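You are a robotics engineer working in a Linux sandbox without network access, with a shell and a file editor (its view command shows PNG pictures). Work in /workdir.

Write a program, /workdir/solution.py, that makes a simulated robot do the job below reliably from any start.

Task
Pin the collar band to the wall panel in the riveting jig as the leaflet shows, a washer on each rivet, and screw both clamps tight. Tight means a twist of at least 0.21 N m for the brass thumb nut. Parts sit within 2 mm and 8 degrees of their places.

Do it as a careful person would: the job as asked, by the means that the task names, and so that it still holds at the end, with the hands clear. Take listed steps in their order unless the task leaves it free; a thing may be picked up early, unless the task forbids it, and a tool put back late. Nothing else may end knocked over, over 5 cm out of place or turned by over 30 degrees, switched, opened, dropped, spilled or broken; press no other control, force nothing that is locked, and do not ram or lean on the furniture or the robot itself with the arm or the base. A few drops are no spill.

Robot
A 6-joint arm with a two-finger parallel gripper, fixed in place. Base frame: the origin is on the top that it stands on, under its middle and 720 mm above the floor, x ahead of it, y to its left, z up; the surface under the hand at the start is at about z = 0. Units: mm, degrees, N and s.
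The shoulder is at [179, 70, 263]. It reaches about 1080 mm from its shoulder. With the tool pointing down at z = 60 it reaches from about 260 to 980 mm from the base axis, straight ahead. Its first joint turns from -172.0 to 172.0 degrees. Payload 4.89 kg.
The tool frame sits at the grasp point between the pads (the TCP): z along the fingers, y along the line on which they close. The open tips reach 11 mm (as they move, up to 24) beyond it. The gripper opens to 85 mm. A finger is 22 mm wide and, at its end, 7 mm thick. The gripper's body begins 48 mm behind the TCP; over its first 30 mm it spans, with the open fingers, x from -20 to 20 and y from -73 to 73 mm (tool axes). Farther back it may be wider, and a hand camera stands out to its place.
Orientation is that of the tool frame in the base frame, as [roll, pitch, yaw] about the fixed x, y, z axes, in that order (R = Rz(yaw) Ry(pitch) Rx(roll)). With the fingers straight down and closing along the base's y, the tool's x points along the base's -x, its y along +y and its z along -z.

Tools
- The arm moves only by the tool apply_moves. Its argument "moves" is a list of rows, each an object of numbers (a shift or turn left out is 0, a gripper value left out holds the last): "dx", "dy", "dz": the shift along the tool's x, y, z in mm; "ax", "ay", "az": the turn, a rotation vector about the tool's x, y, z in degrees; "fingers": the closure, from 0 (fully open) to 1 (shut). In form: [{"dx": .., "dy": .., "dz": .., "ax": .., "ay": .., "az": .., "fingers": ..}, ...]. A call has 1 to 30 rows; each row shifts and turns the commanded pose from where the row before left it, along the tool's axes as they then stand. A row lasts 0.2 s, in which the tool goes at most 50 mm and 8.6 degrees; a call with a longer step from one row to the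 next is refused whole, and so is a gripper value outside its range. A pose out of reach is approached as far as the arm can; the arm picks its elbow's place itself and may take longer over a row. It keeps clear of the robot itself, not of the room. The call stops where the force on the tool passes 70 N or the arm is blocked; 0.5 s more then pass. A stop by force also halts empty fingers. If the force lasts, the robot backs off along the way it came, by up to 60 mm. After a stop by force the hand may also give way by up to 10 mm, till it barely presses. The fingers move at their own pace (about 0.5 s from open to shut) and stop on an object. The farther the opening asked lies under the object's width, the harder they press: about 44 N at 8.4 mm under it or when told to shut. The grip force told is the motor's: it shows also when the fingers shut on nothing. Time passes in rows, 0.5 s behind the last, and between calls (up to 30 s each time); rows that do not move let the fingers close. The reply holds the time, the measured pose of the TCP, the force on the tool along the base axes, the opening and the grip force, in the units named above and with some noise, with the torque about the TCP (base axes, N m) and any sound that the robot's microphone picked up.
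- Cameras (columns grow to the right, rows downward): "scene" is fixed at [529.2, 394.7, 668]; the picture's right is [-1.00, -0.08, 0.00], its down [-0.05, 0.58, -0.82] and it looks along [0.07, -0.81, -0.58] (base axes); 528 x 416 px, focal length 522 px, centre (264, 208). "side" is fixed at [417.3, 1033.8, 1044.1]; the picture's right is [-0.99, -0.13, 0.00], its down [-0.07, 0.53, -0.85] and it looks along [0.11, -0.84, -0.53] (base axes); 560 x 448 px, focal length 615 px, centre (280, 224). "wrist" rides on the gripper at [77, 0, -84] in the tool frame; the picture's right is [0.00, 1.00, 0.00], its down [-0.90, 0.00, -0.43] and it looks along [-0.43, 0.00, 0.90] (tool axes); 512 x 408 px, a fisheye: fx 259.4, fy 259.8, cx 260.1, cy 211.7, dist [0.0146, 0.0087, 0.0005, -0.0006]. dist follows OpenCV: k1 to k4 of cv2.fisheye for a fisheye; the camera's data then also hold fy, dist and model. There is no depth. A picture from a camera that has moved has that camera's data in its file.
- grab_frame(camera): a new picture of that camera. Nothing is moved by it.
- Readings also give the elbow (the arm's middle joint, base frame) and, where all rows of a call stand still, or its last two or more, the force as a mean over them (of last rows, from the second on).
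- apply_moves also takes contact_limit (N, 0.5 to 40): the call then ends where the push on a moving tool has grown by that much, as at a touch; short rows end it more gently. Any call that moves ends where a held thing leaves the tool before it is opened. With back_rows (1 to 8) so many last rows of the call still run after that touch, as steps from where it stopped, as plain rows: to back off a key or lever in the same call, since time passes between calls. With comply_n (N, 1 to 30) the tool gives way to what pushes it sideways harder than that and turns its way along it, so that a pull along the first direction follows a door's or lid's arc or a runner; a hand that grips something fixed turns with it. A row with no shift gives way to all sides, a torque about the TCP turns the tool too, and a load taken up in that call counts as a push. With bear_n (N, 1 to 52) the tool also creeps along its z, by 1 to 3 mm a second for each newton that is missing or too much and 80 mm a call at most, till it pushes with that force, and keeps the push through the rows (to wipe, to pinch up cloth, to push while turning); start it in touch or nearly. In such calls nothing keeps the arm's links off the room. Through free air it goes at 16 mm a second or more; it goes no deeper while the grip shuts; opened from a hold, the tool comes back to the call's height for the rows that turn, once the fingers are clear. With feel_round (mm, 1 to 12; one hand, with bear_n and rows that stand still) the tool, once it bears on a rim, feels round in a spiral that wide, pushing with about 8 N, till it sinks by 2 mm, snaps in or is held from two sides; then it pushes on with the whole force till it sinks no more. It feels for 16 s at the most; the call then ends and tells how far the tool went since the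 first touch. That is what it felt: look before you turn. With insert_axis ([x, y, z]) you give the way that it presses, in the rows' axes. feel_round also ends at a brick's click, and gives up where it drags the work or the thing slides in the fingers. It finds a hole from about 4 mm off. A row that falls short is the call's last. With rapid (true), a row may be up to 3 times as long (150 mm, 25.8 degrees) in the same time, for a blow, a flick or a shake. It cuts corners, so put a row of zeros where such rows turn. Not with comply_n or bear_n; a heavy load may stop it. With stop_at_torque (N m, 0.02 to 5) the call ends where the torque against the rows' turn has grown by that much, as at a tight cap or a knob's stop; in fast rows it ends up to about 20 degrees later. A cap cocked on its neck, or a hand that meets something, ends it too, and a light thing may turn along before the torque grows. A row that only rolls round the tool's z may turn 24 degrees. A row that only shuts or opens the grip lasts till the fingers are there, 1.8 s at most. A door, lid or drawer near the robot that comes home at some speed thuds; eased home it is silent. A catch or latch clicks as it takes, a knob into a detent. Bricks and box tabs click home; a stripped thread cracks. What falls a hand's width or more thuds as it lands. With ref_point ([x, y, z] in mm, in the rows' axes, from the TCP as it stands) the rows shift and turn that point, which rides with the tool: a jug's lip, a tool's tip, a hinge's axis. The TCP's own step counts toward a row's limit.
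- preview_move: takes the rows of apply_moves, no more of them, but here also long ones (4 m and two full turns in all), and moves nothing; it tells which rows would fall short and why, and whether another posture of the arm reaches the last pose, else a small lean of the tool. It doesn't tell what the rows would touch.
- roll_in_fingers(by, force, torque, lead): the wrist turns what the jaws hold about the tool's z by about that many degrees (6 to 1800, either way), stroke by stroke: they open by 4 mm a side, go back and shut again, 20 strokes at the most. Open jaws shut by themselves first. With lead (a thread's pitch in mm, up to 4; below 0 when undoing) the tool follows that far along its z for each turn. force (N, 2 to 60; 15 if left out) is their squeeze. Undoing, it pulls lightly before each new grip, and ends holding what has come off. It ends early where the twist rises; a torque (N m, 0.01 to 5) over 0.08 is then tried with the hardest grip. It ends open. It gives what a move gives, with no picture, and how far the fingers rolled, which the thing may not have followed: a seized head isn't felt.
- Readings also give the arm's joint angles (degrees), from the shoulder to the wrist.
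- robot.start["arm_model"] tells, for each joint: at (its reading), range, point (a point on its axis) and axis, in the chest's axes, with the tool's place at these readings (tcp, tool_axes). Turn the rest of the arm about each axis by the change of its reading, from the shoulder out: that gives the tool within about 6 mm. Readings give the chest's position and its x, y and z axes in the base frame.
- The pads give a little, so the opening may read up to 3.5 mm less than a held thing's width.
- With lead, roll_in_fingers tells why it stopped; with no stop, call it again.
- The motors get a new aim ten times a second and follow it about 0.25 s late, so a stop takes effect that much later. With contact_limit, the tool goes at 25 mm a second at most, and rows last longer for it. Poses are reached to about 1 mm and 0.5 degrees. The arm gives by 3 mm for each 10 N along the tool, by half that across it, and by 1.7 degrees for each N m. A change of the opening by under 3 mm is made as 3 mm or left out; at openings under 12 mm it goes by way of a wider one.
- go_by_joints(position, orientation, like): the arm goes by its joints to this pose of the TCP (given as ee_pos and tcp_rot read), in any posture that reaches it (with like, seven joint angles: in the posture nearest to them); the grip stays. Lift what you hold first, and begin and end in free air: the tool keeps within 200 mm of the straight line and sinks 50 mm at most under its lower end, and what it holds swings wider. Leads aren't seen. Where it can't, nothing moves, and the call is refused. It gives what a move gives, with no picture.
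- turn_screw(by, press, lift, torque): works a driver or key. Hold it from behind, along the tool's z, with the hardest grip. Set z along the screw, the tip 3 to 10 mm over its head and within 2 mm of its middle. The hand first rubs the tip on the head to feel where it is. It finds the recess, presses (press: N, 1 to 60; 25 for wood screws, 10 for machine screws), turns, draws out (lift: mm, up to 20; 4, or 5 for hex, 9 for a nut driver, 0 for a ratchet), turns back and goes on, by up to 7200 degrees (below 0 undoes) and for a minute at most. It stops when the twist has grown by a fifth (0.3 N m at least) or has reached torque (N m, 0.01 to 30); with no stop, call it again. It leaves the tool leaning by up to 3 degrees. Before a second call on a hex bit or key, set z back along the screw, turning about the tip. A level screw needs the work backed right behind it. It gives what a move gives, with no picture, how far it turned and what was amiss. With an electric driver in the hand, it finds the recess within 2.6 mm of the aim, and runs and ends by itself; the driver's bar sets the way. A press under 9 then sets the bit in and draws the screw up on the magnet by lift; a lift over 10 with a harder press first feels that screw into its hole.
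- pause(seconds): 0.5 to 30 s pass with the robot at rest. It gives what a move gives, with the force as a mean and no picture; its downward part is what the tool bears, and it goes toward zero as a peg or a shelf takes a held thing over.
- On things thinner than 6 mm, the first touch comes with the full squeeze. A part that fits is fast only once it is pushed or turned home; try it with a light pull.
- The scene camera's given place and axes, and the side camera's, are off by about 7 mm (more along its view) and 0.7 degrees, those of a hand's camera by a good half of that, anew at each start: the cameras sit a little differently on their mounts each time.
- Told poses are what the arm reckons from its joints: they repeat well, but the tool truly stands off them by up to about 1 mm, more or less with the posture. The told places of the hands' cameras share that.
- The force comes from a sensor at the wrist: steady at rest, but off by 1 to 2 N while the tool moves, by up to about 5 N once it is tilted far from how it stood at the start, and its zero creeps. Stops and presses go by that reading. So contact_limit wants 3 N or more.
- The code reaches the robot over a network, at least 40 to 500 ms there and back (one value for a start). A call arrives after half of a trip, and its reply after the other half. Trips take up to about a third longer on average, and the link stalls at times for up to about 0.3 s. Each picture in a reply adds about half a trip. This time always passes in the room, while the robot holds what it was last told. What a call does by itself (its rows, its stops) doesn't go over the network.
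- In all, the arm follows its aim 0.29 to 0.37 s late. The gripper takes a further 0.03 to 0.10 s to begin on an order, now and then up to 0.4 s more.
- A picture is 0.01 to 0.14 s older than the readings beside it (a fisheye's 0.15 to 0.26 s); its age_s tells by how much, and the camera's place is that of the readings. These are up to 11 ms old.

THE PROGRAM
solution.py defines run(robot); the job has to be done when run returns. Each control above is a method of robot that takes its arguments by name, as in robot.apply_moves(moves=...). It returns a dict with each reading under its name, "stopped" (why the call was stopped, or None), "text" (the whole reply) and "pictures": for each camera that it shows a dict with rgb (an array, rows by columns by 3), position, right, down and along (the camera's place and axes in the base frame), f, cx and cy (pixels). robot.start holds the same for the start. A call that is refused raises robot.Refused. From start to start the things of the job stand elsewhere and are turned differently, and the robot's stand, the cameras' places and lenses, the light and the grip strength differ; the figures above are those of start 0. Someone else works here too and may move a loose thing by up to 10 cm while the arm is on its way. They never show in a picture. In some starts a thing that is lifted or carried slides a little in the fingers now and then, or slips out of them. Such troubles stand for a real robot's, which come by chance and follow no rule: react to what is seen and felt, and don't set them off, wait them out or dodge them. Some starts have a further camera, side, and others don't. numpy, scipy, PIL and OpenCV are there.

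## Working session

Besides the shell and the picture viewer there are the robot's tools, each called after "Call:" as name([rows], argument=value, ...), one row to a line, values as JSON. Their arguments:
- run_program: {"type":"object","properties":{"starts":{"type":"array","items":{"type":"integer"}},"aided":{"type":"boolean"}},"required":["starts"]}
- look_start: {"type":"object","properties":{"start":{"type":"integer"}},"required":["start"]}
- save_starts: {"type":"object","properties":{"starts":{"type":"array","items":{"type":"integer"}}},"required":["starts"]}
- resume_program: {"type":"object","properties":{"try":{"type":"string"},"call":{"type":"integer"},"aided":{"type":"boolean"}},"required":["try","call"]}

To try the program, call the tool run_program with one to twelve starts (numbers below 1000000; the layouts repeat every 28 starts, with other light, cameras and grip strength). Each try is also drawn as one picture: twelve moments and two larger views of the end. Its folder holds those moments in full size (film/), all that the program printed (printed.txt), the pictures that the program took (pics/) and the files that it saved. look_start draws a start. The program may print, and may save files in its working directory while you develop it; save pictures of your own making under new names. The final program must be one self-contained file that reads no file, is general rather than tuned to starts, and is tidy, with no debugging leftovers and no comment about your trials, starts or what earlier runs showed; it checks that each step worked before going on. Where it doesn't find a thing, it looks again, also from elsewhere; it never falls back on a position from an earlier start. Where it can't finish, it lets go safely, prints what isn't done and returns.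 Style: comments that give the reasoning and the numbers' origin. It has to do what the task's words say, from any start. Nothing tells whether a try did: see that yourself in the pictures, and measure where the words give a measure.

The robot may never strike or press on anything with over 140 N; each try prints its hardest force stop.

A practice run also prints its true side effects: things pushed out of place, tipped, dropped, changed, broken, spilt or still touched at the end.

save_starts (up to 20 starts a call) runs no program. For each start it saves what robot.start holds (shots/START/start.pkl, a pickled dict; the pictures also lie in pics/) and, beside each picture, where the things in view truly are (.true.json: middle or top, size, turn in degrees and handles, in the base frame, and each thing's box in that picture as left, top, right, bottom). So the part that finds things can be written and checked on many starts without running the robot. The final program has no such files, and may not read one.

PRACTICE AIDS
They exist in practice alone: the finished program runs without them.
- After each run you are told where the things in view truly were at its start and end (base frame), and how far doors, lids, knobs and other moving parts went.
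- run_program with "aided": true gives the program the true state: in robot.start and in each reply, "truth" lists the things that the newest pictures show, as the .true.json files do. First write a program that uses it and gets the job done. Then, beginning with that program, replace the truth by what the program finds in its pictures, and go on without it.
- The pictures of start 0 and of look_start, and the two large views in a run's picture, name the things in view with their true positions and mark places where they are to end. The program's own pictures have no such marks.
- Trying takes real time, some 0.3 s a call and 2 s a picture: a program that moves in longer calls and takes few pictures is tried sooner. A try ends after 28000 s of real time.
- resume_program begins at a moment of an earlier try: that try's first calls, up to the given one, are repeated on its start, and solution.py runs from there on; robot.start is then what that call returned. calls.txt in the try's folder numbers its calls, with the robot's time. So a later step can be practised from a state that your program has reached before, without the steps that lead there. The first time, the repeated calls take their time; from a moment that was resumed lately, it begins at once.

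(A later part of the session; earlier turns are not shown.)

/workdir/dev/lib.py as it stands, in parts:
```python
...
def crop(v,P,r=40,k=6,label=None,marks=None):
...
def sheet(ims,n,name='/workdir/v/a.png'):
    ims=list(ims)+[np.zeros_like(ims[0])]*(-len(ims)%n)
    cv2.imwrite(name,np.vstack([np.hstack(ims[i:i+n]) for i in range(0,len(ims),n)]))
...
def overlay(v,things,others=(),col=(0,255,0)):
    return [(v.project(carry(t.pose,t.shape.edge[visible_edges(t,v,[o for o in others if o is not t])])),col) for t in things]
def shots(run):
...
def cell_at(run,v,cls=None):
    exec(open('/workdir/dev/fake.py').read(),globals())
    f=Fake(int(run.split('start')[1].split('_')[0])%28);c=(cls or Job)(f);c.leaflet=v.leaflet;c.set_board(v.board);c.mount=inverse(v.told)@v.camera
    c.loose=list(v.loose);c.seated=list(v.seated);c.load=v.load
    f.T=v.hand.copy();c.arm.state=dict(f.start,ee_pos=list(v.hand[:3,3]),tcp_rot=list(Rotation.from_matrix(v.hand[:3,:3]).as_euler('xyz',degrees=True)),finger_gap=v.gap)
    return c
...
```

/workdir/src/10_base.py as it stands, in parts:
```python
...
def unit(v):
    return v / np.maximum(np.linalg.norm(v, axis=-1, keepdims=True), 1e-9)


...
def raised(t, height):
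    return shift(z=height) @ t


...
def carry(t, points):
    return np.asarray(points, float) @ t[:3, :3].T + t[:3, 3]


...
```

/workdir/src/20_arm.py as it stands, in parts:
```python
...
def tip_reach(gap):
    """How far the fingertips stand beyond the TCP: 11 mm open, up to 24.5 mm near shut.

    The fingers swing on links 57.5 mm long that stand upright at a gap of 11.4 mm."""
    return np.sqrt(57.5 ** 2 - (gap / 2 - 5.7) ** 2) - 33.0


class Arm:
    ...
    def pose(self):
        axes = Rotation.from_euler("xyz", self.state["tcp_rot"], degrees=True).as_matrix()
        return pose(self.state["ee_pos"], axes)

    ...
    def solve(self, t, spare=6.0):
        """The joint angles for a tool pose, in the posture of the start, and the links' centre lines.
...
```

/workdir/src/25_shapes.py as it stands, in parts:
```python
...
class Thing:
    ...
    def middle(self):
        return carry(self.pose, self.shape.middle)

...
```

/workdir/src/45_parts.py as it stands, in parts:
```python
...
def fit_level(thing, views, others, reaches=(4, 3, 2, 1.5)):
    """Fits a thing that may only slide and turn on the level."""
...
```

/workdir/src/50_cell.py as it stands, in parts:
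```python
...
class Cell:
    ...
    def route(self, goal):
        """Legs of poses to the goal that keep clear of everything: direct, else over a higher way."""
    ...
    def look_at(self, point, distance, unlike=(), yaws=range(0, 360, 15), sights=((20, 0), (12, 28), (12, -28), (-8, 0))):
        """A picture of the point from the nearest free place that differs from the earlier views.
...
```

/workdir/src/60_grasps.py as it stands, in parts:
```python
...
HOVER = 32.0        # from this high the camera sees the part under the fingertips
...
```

```bash
cd /workdir && cat > tmp.py <<'E'
exec(open('dev/lib.py').read())
ims=[]
for s,idx in (('59',(40,)),('71',(44,)),('60',(36,47,69,77,89)),('73',(40,))):
    run='016_start'+s;V=shots(run)
    for i in idx:
        v=V[i];t=v.thing;x=min(v.truth,key=lambda x:np.linalg.norm(t.middle-x['centre']))
        w=V[i+1];y=min(w.truth,key=lambda x:np.linalg.norm(t.middle-x['centre']))
        c=cell_at(run,v);seen,sh=fit_level(t,[v],[o for o in c.things if np.linalg.norm(o.middle-t.middle)>1])
        h=raised(v.hand,-HOVER);tips=carry(h,[(a,0,tip_reach(6)) for a in(-11,11)])
        ax=t.pose[:3,2]*(1,1,0);ax=unit(ax)
        print(s,i,'true-est along/across',np.round([(x['centre']-t.middle)@ax,(x['centre']-t.middle)@np.cross(Z,ax)],1),'seen-est',np.round([(seen.middle-t.middle)@ax,(seen.middle-t.middle)@np.cross(Z,ax)],1),'tilt',x['tilt'],'after',np.round(np.array(y['centre'])-x['centre'],1),'pitch',round(np.degrees(np.arcsin(v.hand[2,0]))),'tips z',np.round(tips[:,2],1),'mid z',t.middle[2].round(1),'q',np.round(c.arm.solve(v.hand,0)[0]))
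        ims.append(crop(v,t.middle,36,4,f"{s} {i}",overlay(v,[t])))
sheet(ims,4)
E
python3 tmp.py; grep -A3 "== rivet \[299.7\|== rivet \[300.  131\|== rivet \[299.6\|== rivet \[300.1 129" runs/016_start60/log.txt | grep "down\|shut" | cut -c1-200;  grep -A3 "== rivet \[300.2" runs/016_start71/log.txt | cut -c1-150
```

```text
59 40 true-est along/across [ 0.8 -0.2] seen-est [ 0.8 -0. ] tilt 100 after [-2. -1.  0.] pitch -30 tips z [11.8  0.8] mid z 4.5 q [-54.  54.  80. 147. 117.  62.]
71 44 true-est along/across [ 0.4 -0.3] seen-est [ 0.7 -0.3] tilt 100 after [ 4. -2.  0.] pitch -30 tips z [24.1 13.1] mid z 16.5 q [-40.  23. 157. 190.  62. -68.]
60 36 true-est along/across [-0.6  2.6] seen-est [0. 0.] tilt 100 after [0. 0. 0.] pitch 42 tips z [ 2.  16.7] mid z 4.5 q [-33.  23. 131. 114. 105. -16.]
60 47 true-est along/across [0.4 0.6] seen-est [0.8 1. ] tilt 100 after [0. 0. 0.] pitch 48 tips z [12.5 28.8] mid z 16.5 q [-71.  47. 155. 227.  47. 124.]
60 69 true-est along/across [ 0.1 -0.7] seen-est [-0.1 -0.1] tilt 100 after [0. 0. 0.] pitch 55 tips z [12.8 30.8] mid z 16.5 q [-79.  46. 155. 210.  36. 101.]
60 77 true-est along/across [0.5 0.3] seen-est [0.6 0.4] tilt 100 after [0. 0. 0.] pitch 48 tips z [13.5 29.8] mid z 16.5 q [-72.  44. 155. 218.  46. 117.]
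60 89 true-est along/across [-0.   0.8] seen-est [-0.3  0.8] tilt 100 after [-7.  0.  6.] pitch 42 tips z [13.1 27.8] mid z 16.5 q [-68.  39. 154. 215.  53. 124.]
73 40 true-est along/across [-0.3  0. ] seen-est [0.1 0.7] tilt 100 after [0. 0. 0.] pitch 48 tips z [ 0.7 17. ] mid z 4.5 q [-26.  60.  63.  93. 130. -48.]
  362 c208 p47 down None [ 2.   0.3 -2.5]
  526 c276 p69 down None [ 8.   0.5 -5.5]
  584 c305 p77 down None [ 3.3 -0.3 -2.2]
  677 c346 p89 down None [ 0.4  0.4 -0.4]
  679 c347 p89 shut 6.0 28.7 [1.3, 1.6, -1.5]
  280 c175 p43 == rivet [300.2 -84.3  16.5] 100 (408, 0.87, 0.51, True, 3) False 12 -30
  291 c178 p44 confirm [-0.8 -0.1  0. ] 0.62 0.51
  303 c188 p44 down None [ 0.  -0.6  0.1]
  304 c189 p44 shut 0.0 36.0 [-3.7, -0.9, 6.6]
```

View /workdir/v/a.png

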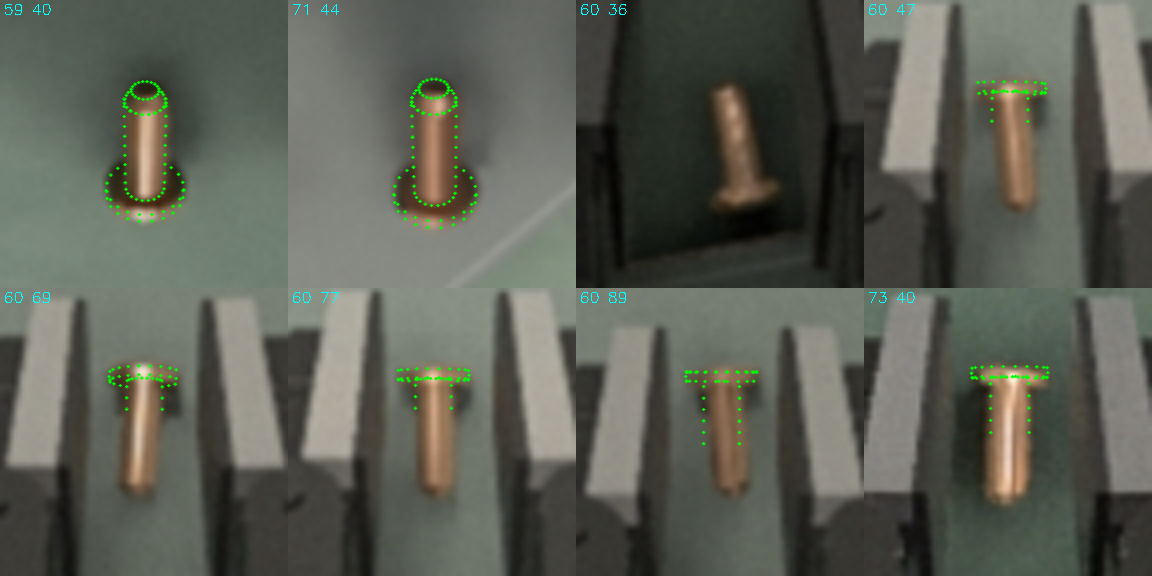

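```bash
cd /workdir && cat dev/washer.py; ls -d runs/01[1-4]*; grep -l "washer" runs/01[1-4]*/solution.py | xargs grep -l "bear_n" | head; for r in runs/012* runs/013*; do grep -h "try\|pinch" $r/log.txt 2>/dev/null | head -12 | cut -c1-200; done; grep -h -A4 "== rivet.* 100 \|== rivet.* 10[1-9] " runs/01[56]*/log.txt | grep "==\|shut" | grep -B1 shut | grep -v "^--" | paste - - | awk '{for(i=1;i<=NF;i++) if($i=="shut"){print $(i-5),$(i-4),($(i+1)>4?"ok":"MISS")}}' | sort | uniq -c
```

```text
def run(robot):
    cell=Hand(robot);arm=cell.arm
    cell.survey=lambda: [v for v in [cell.look_at(carry(cell.board,(x,y,20)),250) for x,y in((300,-40),(300,120),(60,-60),(60,140))] if v]
    cell.find_board()
    seat=seats(cell.board)[9][1]
    strategies=[(21,3,14.5,0),(21,10,14.5,0),(21,20,14.5,0),(21,10,0,0),(21,10,14.5,20),(25,10,13,0),(21,30,14.5,0),(21,5,0,0)]
    for w in range(2):
        th=cell.inspect([t for t in cell.loose if t.shape is WASHER and t.middle[2]>20][0])
        plan=next(plans(cell,th,seat))
        arm.open_to(25);cell.travel(raised(plan.hand,HOVER));arm.lower(raised(plan.hand,4),3,6);arm.lower(plan.hand,1,4);arm.open_to((13.5,0)[w])
        note('peg',plan.pinch.depth,arm.gap,arm.state['grasp_force'],arm.force);cell.loose.remove(th)
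        arm.lift(30);note('up',arm.gap)
        spot=next(s for s in free_spots(cell,th) if s[2]>5)
        t=shift(*spot)@pose(axes=arm.pose[:3,:3])@shift(0,0,-tip_reach(16))
        cell.travel(raised(t,40));note('there',arm.gap);arm.lower(raised(t,1),3,5);arm.open_to(25);arm.lift(30)
        th=Thing(WASHER,shift(*spot));cell.loose.append(th)
        for pre,press,ask,pitch in strategies[w*4:w*4+4]:
            th=cell.inspect(th)
            if th is None: note('lost');break
            yaw=heading(t[:3,0])
            t=shift(*th.pose[:3,3])@hand_down(yaw,pitch)@shift(9 if pitch else 0,0,-tip_reach(pre))
            arm.open_to(pre);cell.travel(raised(t,HOVER));arm.settle(raised(t,4),((0,0,24),))
            left=arm.lower(raised(t,-3),1,3);f0=arm.force[2]
            arm.send([dict(dz=max((press-f0)/2.6,0.9))]) if press>4 else None
            f1=arm.force[2];arm.open_to(ask)
            a=(pre,press,ask,pitch),'left',round(left-3,1),'F',f0,f1,'gap',arm.gap,arm.state['grasp_force'],arm.force
            s=arm.lift(40);g=arm.gap
            s2=arm.go(shift(60,0,0)@arm.pose,arm.pose)
            note(*a,'lifted',g,arm.gap,s,s2)
            arm.lower(raised(t,1),4,5);arm.open_to(25);arm.lift(30)
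runs/011_start16
runs/011_start18
runs/011_start9
runs/012_start16
runs/012_start5
runs/013_start16
runs/013_start18
runs/014_start18
runs/014_start5
runs/014_start9
      1 12 -30 MISS
      1 12 -30 ok
      1 12 0 ok
      1 3 15 ok
      1 3 35 ok
      2 3 55 ok
      1 40 48 ok
      2 6 0 ok
      1 c167 p40 okawk: cmd. line:1: (FILENAME=- FNR=12) fatal: attempt to access field -1
```

```bash
cd /workdir && for r in runs/012* runs/013* runs/011*; do echo $r; cat $r/log.txt $r/printed.txt 2>/dev/null | grep "lifted\|peg\|lost\|there" | head -11 | cut -c1-190; done
```

```text
runs/012_start16
runs/012_start5
runs/013_start16
   64 p10 peg 5 16.8 18.1 [-0.2 -0.3  0.4]
   69 p10 there 16.8
   98 p12 (21, 3, 14.5, 0) left -0.3 F 0.6 0.6 gap 14.7 0.1 [ 0.2 -0.2  3. ] lifted 14.7 14.7 None None
  132 p14 (21, 10, 14.5, 0) left -0.2 F 0.8 7.4 gap 11.2 0.9 [ 0.   2.3 10.6] lifted 14.7 14.7 None None
  159 p16 (21, 20, 14.5, 0) left -0.1 F 0.8 16.5 gap 15.2 1.3 [-2.5  2.  20. ] lifted 14.7 14.7 None None
  193 p18 (21, 10, 0, 0) left -0.1 F 0.7 9.4 gap 0.0 24.5 [-0.1  1.3 11.9] lifted 0.0 0.0 stopped in row 4: the held thing left the tool; the commanded pose is now the measured one None
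  215 p20 peg 5 17.3 34.8 [-0.1 -0.4  0.8]
  220 p20 there 17.3
  254 p22 (21, 10, 14.5, 20) left 0.7 F -0.3 9.3 gap 15.7 3.1 [-2.3  2.5  9.8] lifted 14.1 14.1 None None
  282 p24 (25, 10, 13, 0) left -0.3 F 1.1 8.2 gap 12.0 1.1 [-0.2  3.4 12.8] lifted 11.5 11.5 None None
  317 p26 (21, 30, 14.5, 0) left -0.3 F 0.8 27.2 gap 14.1 8.0 [ 1.6  5.2 28. ] lifted 14.7 14.7 stopped in row 5: the held thing left the tool; the commanded pose is now the measured one sto
runs/013_start18
   57 p10 peg 5 16.1 18.8 [ 0.4 -0.5  0.5]
   61 p10 there 16.1
   91 p12 (21, 3, 14.5, 0) left -0.1 F 0.2 0.2 gap 13.9 0.0 [ 0.  -0.8  3.2] lifted 14.3 14.3 None None
  122 p14 (21, 10, 14.5, 0) left -0.3 F 0.9 8.1 gap 14.3 0.5 [-0.6 -1.5 12.7] lifted 14.3 14.3 None None
  154 p16 (21, 20, 14.5, 0) left -0.0 F 0.8 18.3 gap 12.1 2.9 [-4.   2.8 22.8] lifted 14.3 14.3 stopped in row 4: the held thing left the tool; the commanded pose is now the measured one Non
  183 p18 (21, 10, 0, 0) left -0.1 F 0.4 10.7 gap 0.0 7.2 [ 0.   0.7 13.2] lifted 0.0 0.0 stopped in row 4: the held thing left the tool; the commanded pose is now the measured one None
  204 p20 peg 5 16.7 40.0 [ 0.3 -0.4  0.7]
  209 p20 there 16.7
  242 p22 (21, 10, 14.5, 20) left 0.4 F 0.6 8.7 gap 15.2 0.7 [-1.  -0.8 12.8] lifted 14.9 14.9 None None
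  274 p24 (25, 10, 13, 0) left -0.2 F 1.0 9.1 gap 13.6 0.1 [-0.5  0.7 13.9] lifted 13.3 13.3 None None
  307 p26 (21, 30, 14.5, 0) left -0.2 F 0.6 32.4 gap 12.4 5.0 [-4.6  2.6 34.3] lifted 14.9 14.9 stopped in row 5: the held thing left the tool; the commanded pose is now the measured one Non
runs/011_start16
   85 p15 lifted None 6.4 [0.1, -0.7, -0.4]
  120 p20 lifted None 6.4 [0.2, -0.1, -0.2]
  154 p25 lifted None 6.4 [0.0, -0.3, 0.3]
  185 p30 lifted None 6.4 [0.0, -0.1, -0.4]
  218 p35 lifted None 6.4 [0.3, -0.1, 0.4]
  255 p40 lifted None 1.3 [0.2, -0.1, -2.1]
  300 p46 lifted None 1.3 [-0.8, 0.1, -0.3]
  338 p51 lifted None 17.3 [-0.4, -0.3, -0.2]
  375 p56 lifted None 16.0 [-0.1, -0.2, -0.1]
  414 p61 lifted None 16.8 [-0.2, -0.7, 0.2]
  450 p66 lifted None 17.3 [-0.1, -0.4, 0.5]
runs/011_start18
   75 p15 lifted None 5.9 [0.3, -0.5, -0.1]
  105 p20 lifted None 6.5 [0.4, -0.3, -0.2]
  133 p25 lifted None 6.5 [0.5, -0.3, 0.1]
  163 p30 lifted None 5.9 [0.4, 0.0, -0.1]
  196 p35 lifted None 6.5 [-0.1, -0.1, -0.1]
  234 p40 lifted None 1.2 [-0.5, -2.4, -3.2]
  282 p45 lifted None 1.2 [0.1, -1.3, -1.7]
  483 p74 lifted None 17.1 [0.5, 0.5, -0.1]
runs/011_start9
   98 p15 lifted None 6.3 [-0.2, 0.2, -0.1]
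  134 p20 lifted None 6.1 [-0.1, 0.1, 0.1]
  170 p25 lifted None 6.3 [0.1, -0.1, 0.5]
  207 p30 lifted None 6.3 [0.1, 0.1, 0.4]
  309 p48 lifted None 6.3 [0.2, -0.2, 0.4]
  346 p53 lifted None 1.3 [0.2, -0.1, -1.9]
  389 p58 lifted None 1.3 [-0.1, 0.0, 0.2]
  426 p63 lifted None 16.4 [0.1, -0.4, 0.1]
```

```bash
cd /workdir
cat > tmp.py <<'E'
exec(open('dev/lib.py').read())
for run,i,foc in (('016_start70',44,(321.4,77.4,16.5)),('016_start76',106,(123,0,51)),('016_start60',36,(437,-5,4.5))):
    V=shots(run);v=V[i];c=cell_at(run,v)
    def travel(t):
        legs=c.route(t);print(run,np.round(t[:3,3]),[np.round(c.arm.solve(p,0)[0][[0,2]]).tolist() for p in sum(legs,[])][::2])
    c.travel=travel;c.picture=lambda:v
    c.look_at(carry(c.board,foc),230,[v],sights=[(8,0)])
    c.look_at(carry(c.board,foc),230,[],sights=[(8,0)])
E
python3 tmp.py
```

```text
016_start70 [ 140. -353.   97.] [[-92.0, 140.0], [-106.0, 144.0], [-118.0, 145.0]]
016_start70 [ 222. -353.  160.] [[-86.0, 137.0]]
016_start76 [ 241. -551.  194.] [[-83.0, 131.0], [-84.0, 119.0], [-85.0, 105.0]]
016_start76 [ 241. -551.  194.] [[-83.0, 131.0], [-84.0, 119.0], [-85.0, 105.0]]
016_start60 [450. -81.  85.] [[-33.0, 130.0], [-25.0, 118.0]]
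016_start60 [ 411. -105.  124.] [[-33.0, 130.0], [-33.0, 129.0], [-34.0, 129.0]]
```

```bash
cd /workdir && ls && wc -l src/*.py && cat src/10_base.py src/20_arm.py
```

```text
build.sh
dev
pics
runs
shots
solution.py
src
start0
tmp.py
tmp2.py
v
   84 src/10_base.py
  156 src/20_arm.py
  238 src/25_shapes.py
   73 src/30_view.py
   72 src/35_fit.py
   56 src/40_board.py
  244 src/45_parts.py
  174 src/50_cell.py
  170 src/60_grasps.py
  211 src/70_handling.py
  144 src/80_job.py
 1622 total
import collections
import functools
import itertools

import cv2
import numpy as np
from scipy import ndimage
from scipy.optimize import least_squares
from scipy.spatial import cKDTree
from scipy.spatial.transform import Rotation


# ---------------------------------------------------------------------------
# Geometry. Millimetres and degrees; a pose is a 4 x 4 matrix.
# ---------------------------------------------------------------------------

X, Y, Z = np.eye(3)


def unit(v):
    return v / np.maximum(np.linalg.norm(v, axis=-1, keepdims=True), 1e-9)


def pose(position=(0, 0, 0), axes=np.eye(3)):
    result = np.eye(4)
    result[:3, :3], result[:3, 3] = axes, position
    return result


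def shift(x=0.0, y=0.0, z=0.0):
    return pose((x, y, z))


def raised(t, height):
    return shift(z=height) @ t


def turn(vector):
    """The pose that turns by this rotation vector."""
    return pose(axes=cv2.Rodrigues(np.radians(np.asarray(vector, float)))[0])


def turn_of(t):
    return Rotation.from_matrix(t[:3, :3]).as_rotvec(degrees=True)


def nudge(six):
    """The pose given by a shift and a rotation vector."""
    return shift(*six[:3]) @ turn(six[3:])


def inverse(t):
    return pose(-t[:3, :3].T @ t[:3, 3], t[:3, :3].T)


def carry(t, points):
    return np.asarray(points, float) @ t[:3, :3].T + t[:3, 3]


def angle(a, b):
    return np.degrees(np.arccos(np.clip(np.dot(unit(a), unit(b)), -1, 1)))


def heading(v):
    return np.degrees(np.arctan2(v[1], v[0]))


def wrap(degrees):
    return (degrees + 180) % 360 - 180


def bend(a, b):
    """The shortest turn that takes direction a to direction b."""
    axis = np.cross(a, b)
    return turn(unit(axis if np.linalg.norm(axis) > 1e-9 else np.cross(a, X + 2 * Y)) * angle(a, b))


def hand_down(yaw, pitch=0.0):
    """Fingers down, the camera's side towards yaw; a pitch raises the camera's side."""
    return turn(Z * yaw) @ turn(X * 180) @ turn(Y * pitch)


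class Trouble(Exception):
    """A step did not go as planned; the text says what was seen or felt."""


# ---------------------------------------------------------------------------
# The arm
# ---------------------------------------------------------------------------

def tip_reach(gap):
    """How far the fingertips stand beyond the TCP: 11 mm open, up to 24.5 mm near shut.

    The fingers swing on links 57.5 mm long that stand upright at a gap of 11.4 mm."""
    return np.sqrt(57.5 ** 2 - (gap / 2 - 5.7) ** 2) - 33.0


class Arm:
    """Kinematics and motion. Every move starts from the measured pose, so errors don't add up."""

    ROW_MM, ROW_DEG = 45.0, 8.0   # a row may take 50 mm and 8.6 degrees

    def __init__(self, robot):
        self.robot, self.state = robot, robot.start
        model = robot.start["arm_model"]
        points = np.array(model["point"])
        self.hub = points[0] + robot.start["chest position"]
        self.upper = np.linalg.norm(np.cross(points[3] - points[1], model["axis"][1]))
        self.fore = np.linalg.norm(np.cross(points[4] - points[3], model["axis"][1]))
        self.side = (points[5] - points[0]) @ model["axis"][1]
        self.knuckle = abs((points[6] - points[5]) @ model["axis"][5])
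        self.length = abs((model["tcp"] - points[5]) @ model["axis"][6])
        self.limits = np.delete(np.array(model["range"]), 2, axis=0)   # the third entry is no joint

    @property
    def pose(self):
        axes = Rotation.from_euler("xyz", self.state["tcp_rot"], degrees=True).as_matrix()
        return pose(self.state["ee_pos"], axes)

    @property
    def gap(self):
        return self.state["finger_gap"]

    @property
    def force(self):
        return np.array(self.state["contact_force"])

    def solve(self, t, spare=6.0):
        """The joint angles for a tool pose, in the posture of the start, and the links' centre lines.

        None if the arm would be within spare mm of full stretch or a joint near its stop."""
        wrist = t[:3, 3] - self.length * t[:3, 2] - self.hub
        radius = np.hypot(wrist[0], wrist[1])
        if radius < self.side + 30:
            return None
        swing = np.arctan2(wrist[1], wrist[0]) - np.arcsin(self.side / radius)
        out, left = np.array([np.cos(swing), np.sin(swing), 0]), np.array([-np.sin(swing), np.cos(swing), 0])
        link = unit(np.cross(t[:3, 2], left))
        r, h = (wrist - self.knuckle * link) @ out, (wrist - self.knuckle * link)[2]
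        span = np.hypot(r, h)
        if not abs(self.upper - self.fore) < span < self.upper + self.fore - spare:
            return None
        elbow = np.arccos((span ** 2 - self.upper ** 2 - self.fore ** 2) / (2 * self.upper * self.fore))
        lift = np.arctan2(r, h) - np.arctan2(self.fore * np.sin(elbow), self.upper + self.fore * np.cos(elbow))
        nod = lift + elbow + np.arctan2(link[2], link @ out)
        roll = np.arctan2(t[:3, 2] @ np.cross(t[:3, 0], link), -link @ t[:3, 0])
        q = np.degrees([swing, lift, elbow, nod, np.arccos(t[:3, 2] @ left), roll])
        if np.any(q < self.limits[:, 0] + spare / 3) or np.any(q > self.limits[:, 1] - spare / 3):
            return None
        # The upper arm runs 150 mm beside the forearm, and each housing juts 60 mm beyond its joint.
        crook, cuff, knuckle = self.upper * (np.sin(lift) * out + np.cos(lift) * Z), r * out + h * Z, wrist - self.knuckle * link
        lines = [(crook + 150 * left, crook - 60 * left), (crook, cuff), (cuff - 60 * left, knuckle),
                 (knuckle - 60 * link, wrist), (wrist - 60 * t[:3, 2], wrist + 50 * t[:3, 2])]
        return q, np.array(lines) + self.hub

    def path(self, start, goal, spare=2.0):
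        """Row-sized poses along a straight line, rolling the way that the last joint allows."""
        leans = [turn_of(bend(-Z, t[:3, 2])) for t in (start, goal)]
        yaws = [heading((turn(-lean) @ t)[:3, 0]) for lean, t in zip(leans, (start, goal))]
        short = wrap(yaws[1] - yaws[0])
        for spin in (short, short - np.copysign(360, short)):
            turning = abs(spin) + np.linalg.norm(leans[1] - leans[0])
            count = int(max(np.linalg.norm(goal[:3, 3] - start[:3, 3]) / self.ROW_MM, turning / self.ROW_DEG)) + 1
            poses = [shift(*(start[:3, 3] + k * (goal[:3, 3] - start[:3, 3])))
                     @ turn(leans[0] + k * (leans[1] - leans[0])) @ hand_down(yaws[0] + k * spin)
                     for k in np.arange(1, count + 1) / count]
            solved = [self.solve(t, spare) for t in poses]
            if all(solved):
                first = self.solve(start, 0)
                rolls = [s[0][5] for s in ([first] if first else []) + solved]
                if np.abs(np.diff(rolls)).max(initial=0) < 90:
                    return poses
        return None

    def call(self, control, **arguments):
        """Runs one of the robot's controls; returns why it was stopped, if it was."""
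        try:
            self.state = control(**arguments)
        except self.robot.Refused as refusal:
            raise Trouble(f"a move was refused ({refusal})") from None
        return self.state["stopped"]

    def send(self, rows, **options):
        """Runs rows. Only a move that feels its way (by the options) may stop early; then it returns why."""
        for first in range(0, len(rows), 30):
            stopped = self.call(self.robot.apply_moves, moves=rows[first:first + 30], **options)
            if stopped and (not options or "blocked" in stopped):
                raise Trouble(f"a move was {stopped.partition(';')[0]}")
            if stopped:
                return stopped
        return None

    def follow(self, poses, rest=0, **options):
        rows, last = [], self.pose
        for t in poses:
            step = inverse(last) @ t
            rows.append(dict(zip(("dx", "dy", "dz", "ax", "ay", "az"), map(float, (*step[:3, 3], *turn_of(step))))))
            last = t
        return self.send(rows + [{}] * rest, **options)

    def go(self, goal):
        poses = self.path(self.pose, goal)
        if poses is None:
            raise Trouble("the arm can't reach the way there")
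        self.follow(poses)

    def open_to(self, gap):
        self.send([{"fingers": float(np.clip(1 - gap / 85, 0, 1))}])

    def spare_turn(self, goal, points):
        """The goal with the present orientation, if turning would move these points of the tool frame
        by under 0.25 mm: each turn lands about 0.2 degrees off, so small ones only do harm."""
        kept = pose(axes=self.pose[:3, :3])
        kept = shift(*(carry(goal, points) - carry(kept, points)).mean(0)) @ kept
        return kept if np.abs(carry(kept, points) - carry(goal, points)).max() < 0.25 else goal

    def settle(self, goal, points):
        """Comes to within 0.3 mm sideways of a pose, and up to 4 mm over it, as judged at those points.

        Steps under 0.8 mm are lost in the motors' dead band, so each goes with a step down or up."""
        for height in (4.0, 2.7, 1.4, 0.1) * 2:
            self.follow([self.spare_turn(raised(goal, height), points)])
            if np.linalg.norm((carry(self.pose, points) - carry(goal, points))[:, :2], axis=1).max() < 0.3:
                break

    def lower(self, goal, row, limit, points):
        """Goes down in rows of that length till the pose or a touch of limit N; returns if it touched.

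        The arm stops 0.35 s late, so each millimetre of a row adds about 5 N to a touch."""
        goal = self.spare_turn(goal, points)
        height = self.over(goal)
        count = max(int(np.ceil(height / row - 0.2)), 1)
        return bool(self.follow([raised(goal, h) for h in np.linspace(height, 0, count + 1)[1:]], contact_limit=limit))

    def over(self, goal):
        return self.pose[2, 3] - goal[2, 3]

    def lift(self, height, row=8.0):
        start = self.pose
        self.follow([raised(start, h) for h in np.linspace(0, height, int(height / row) + 2)[1:]])
```

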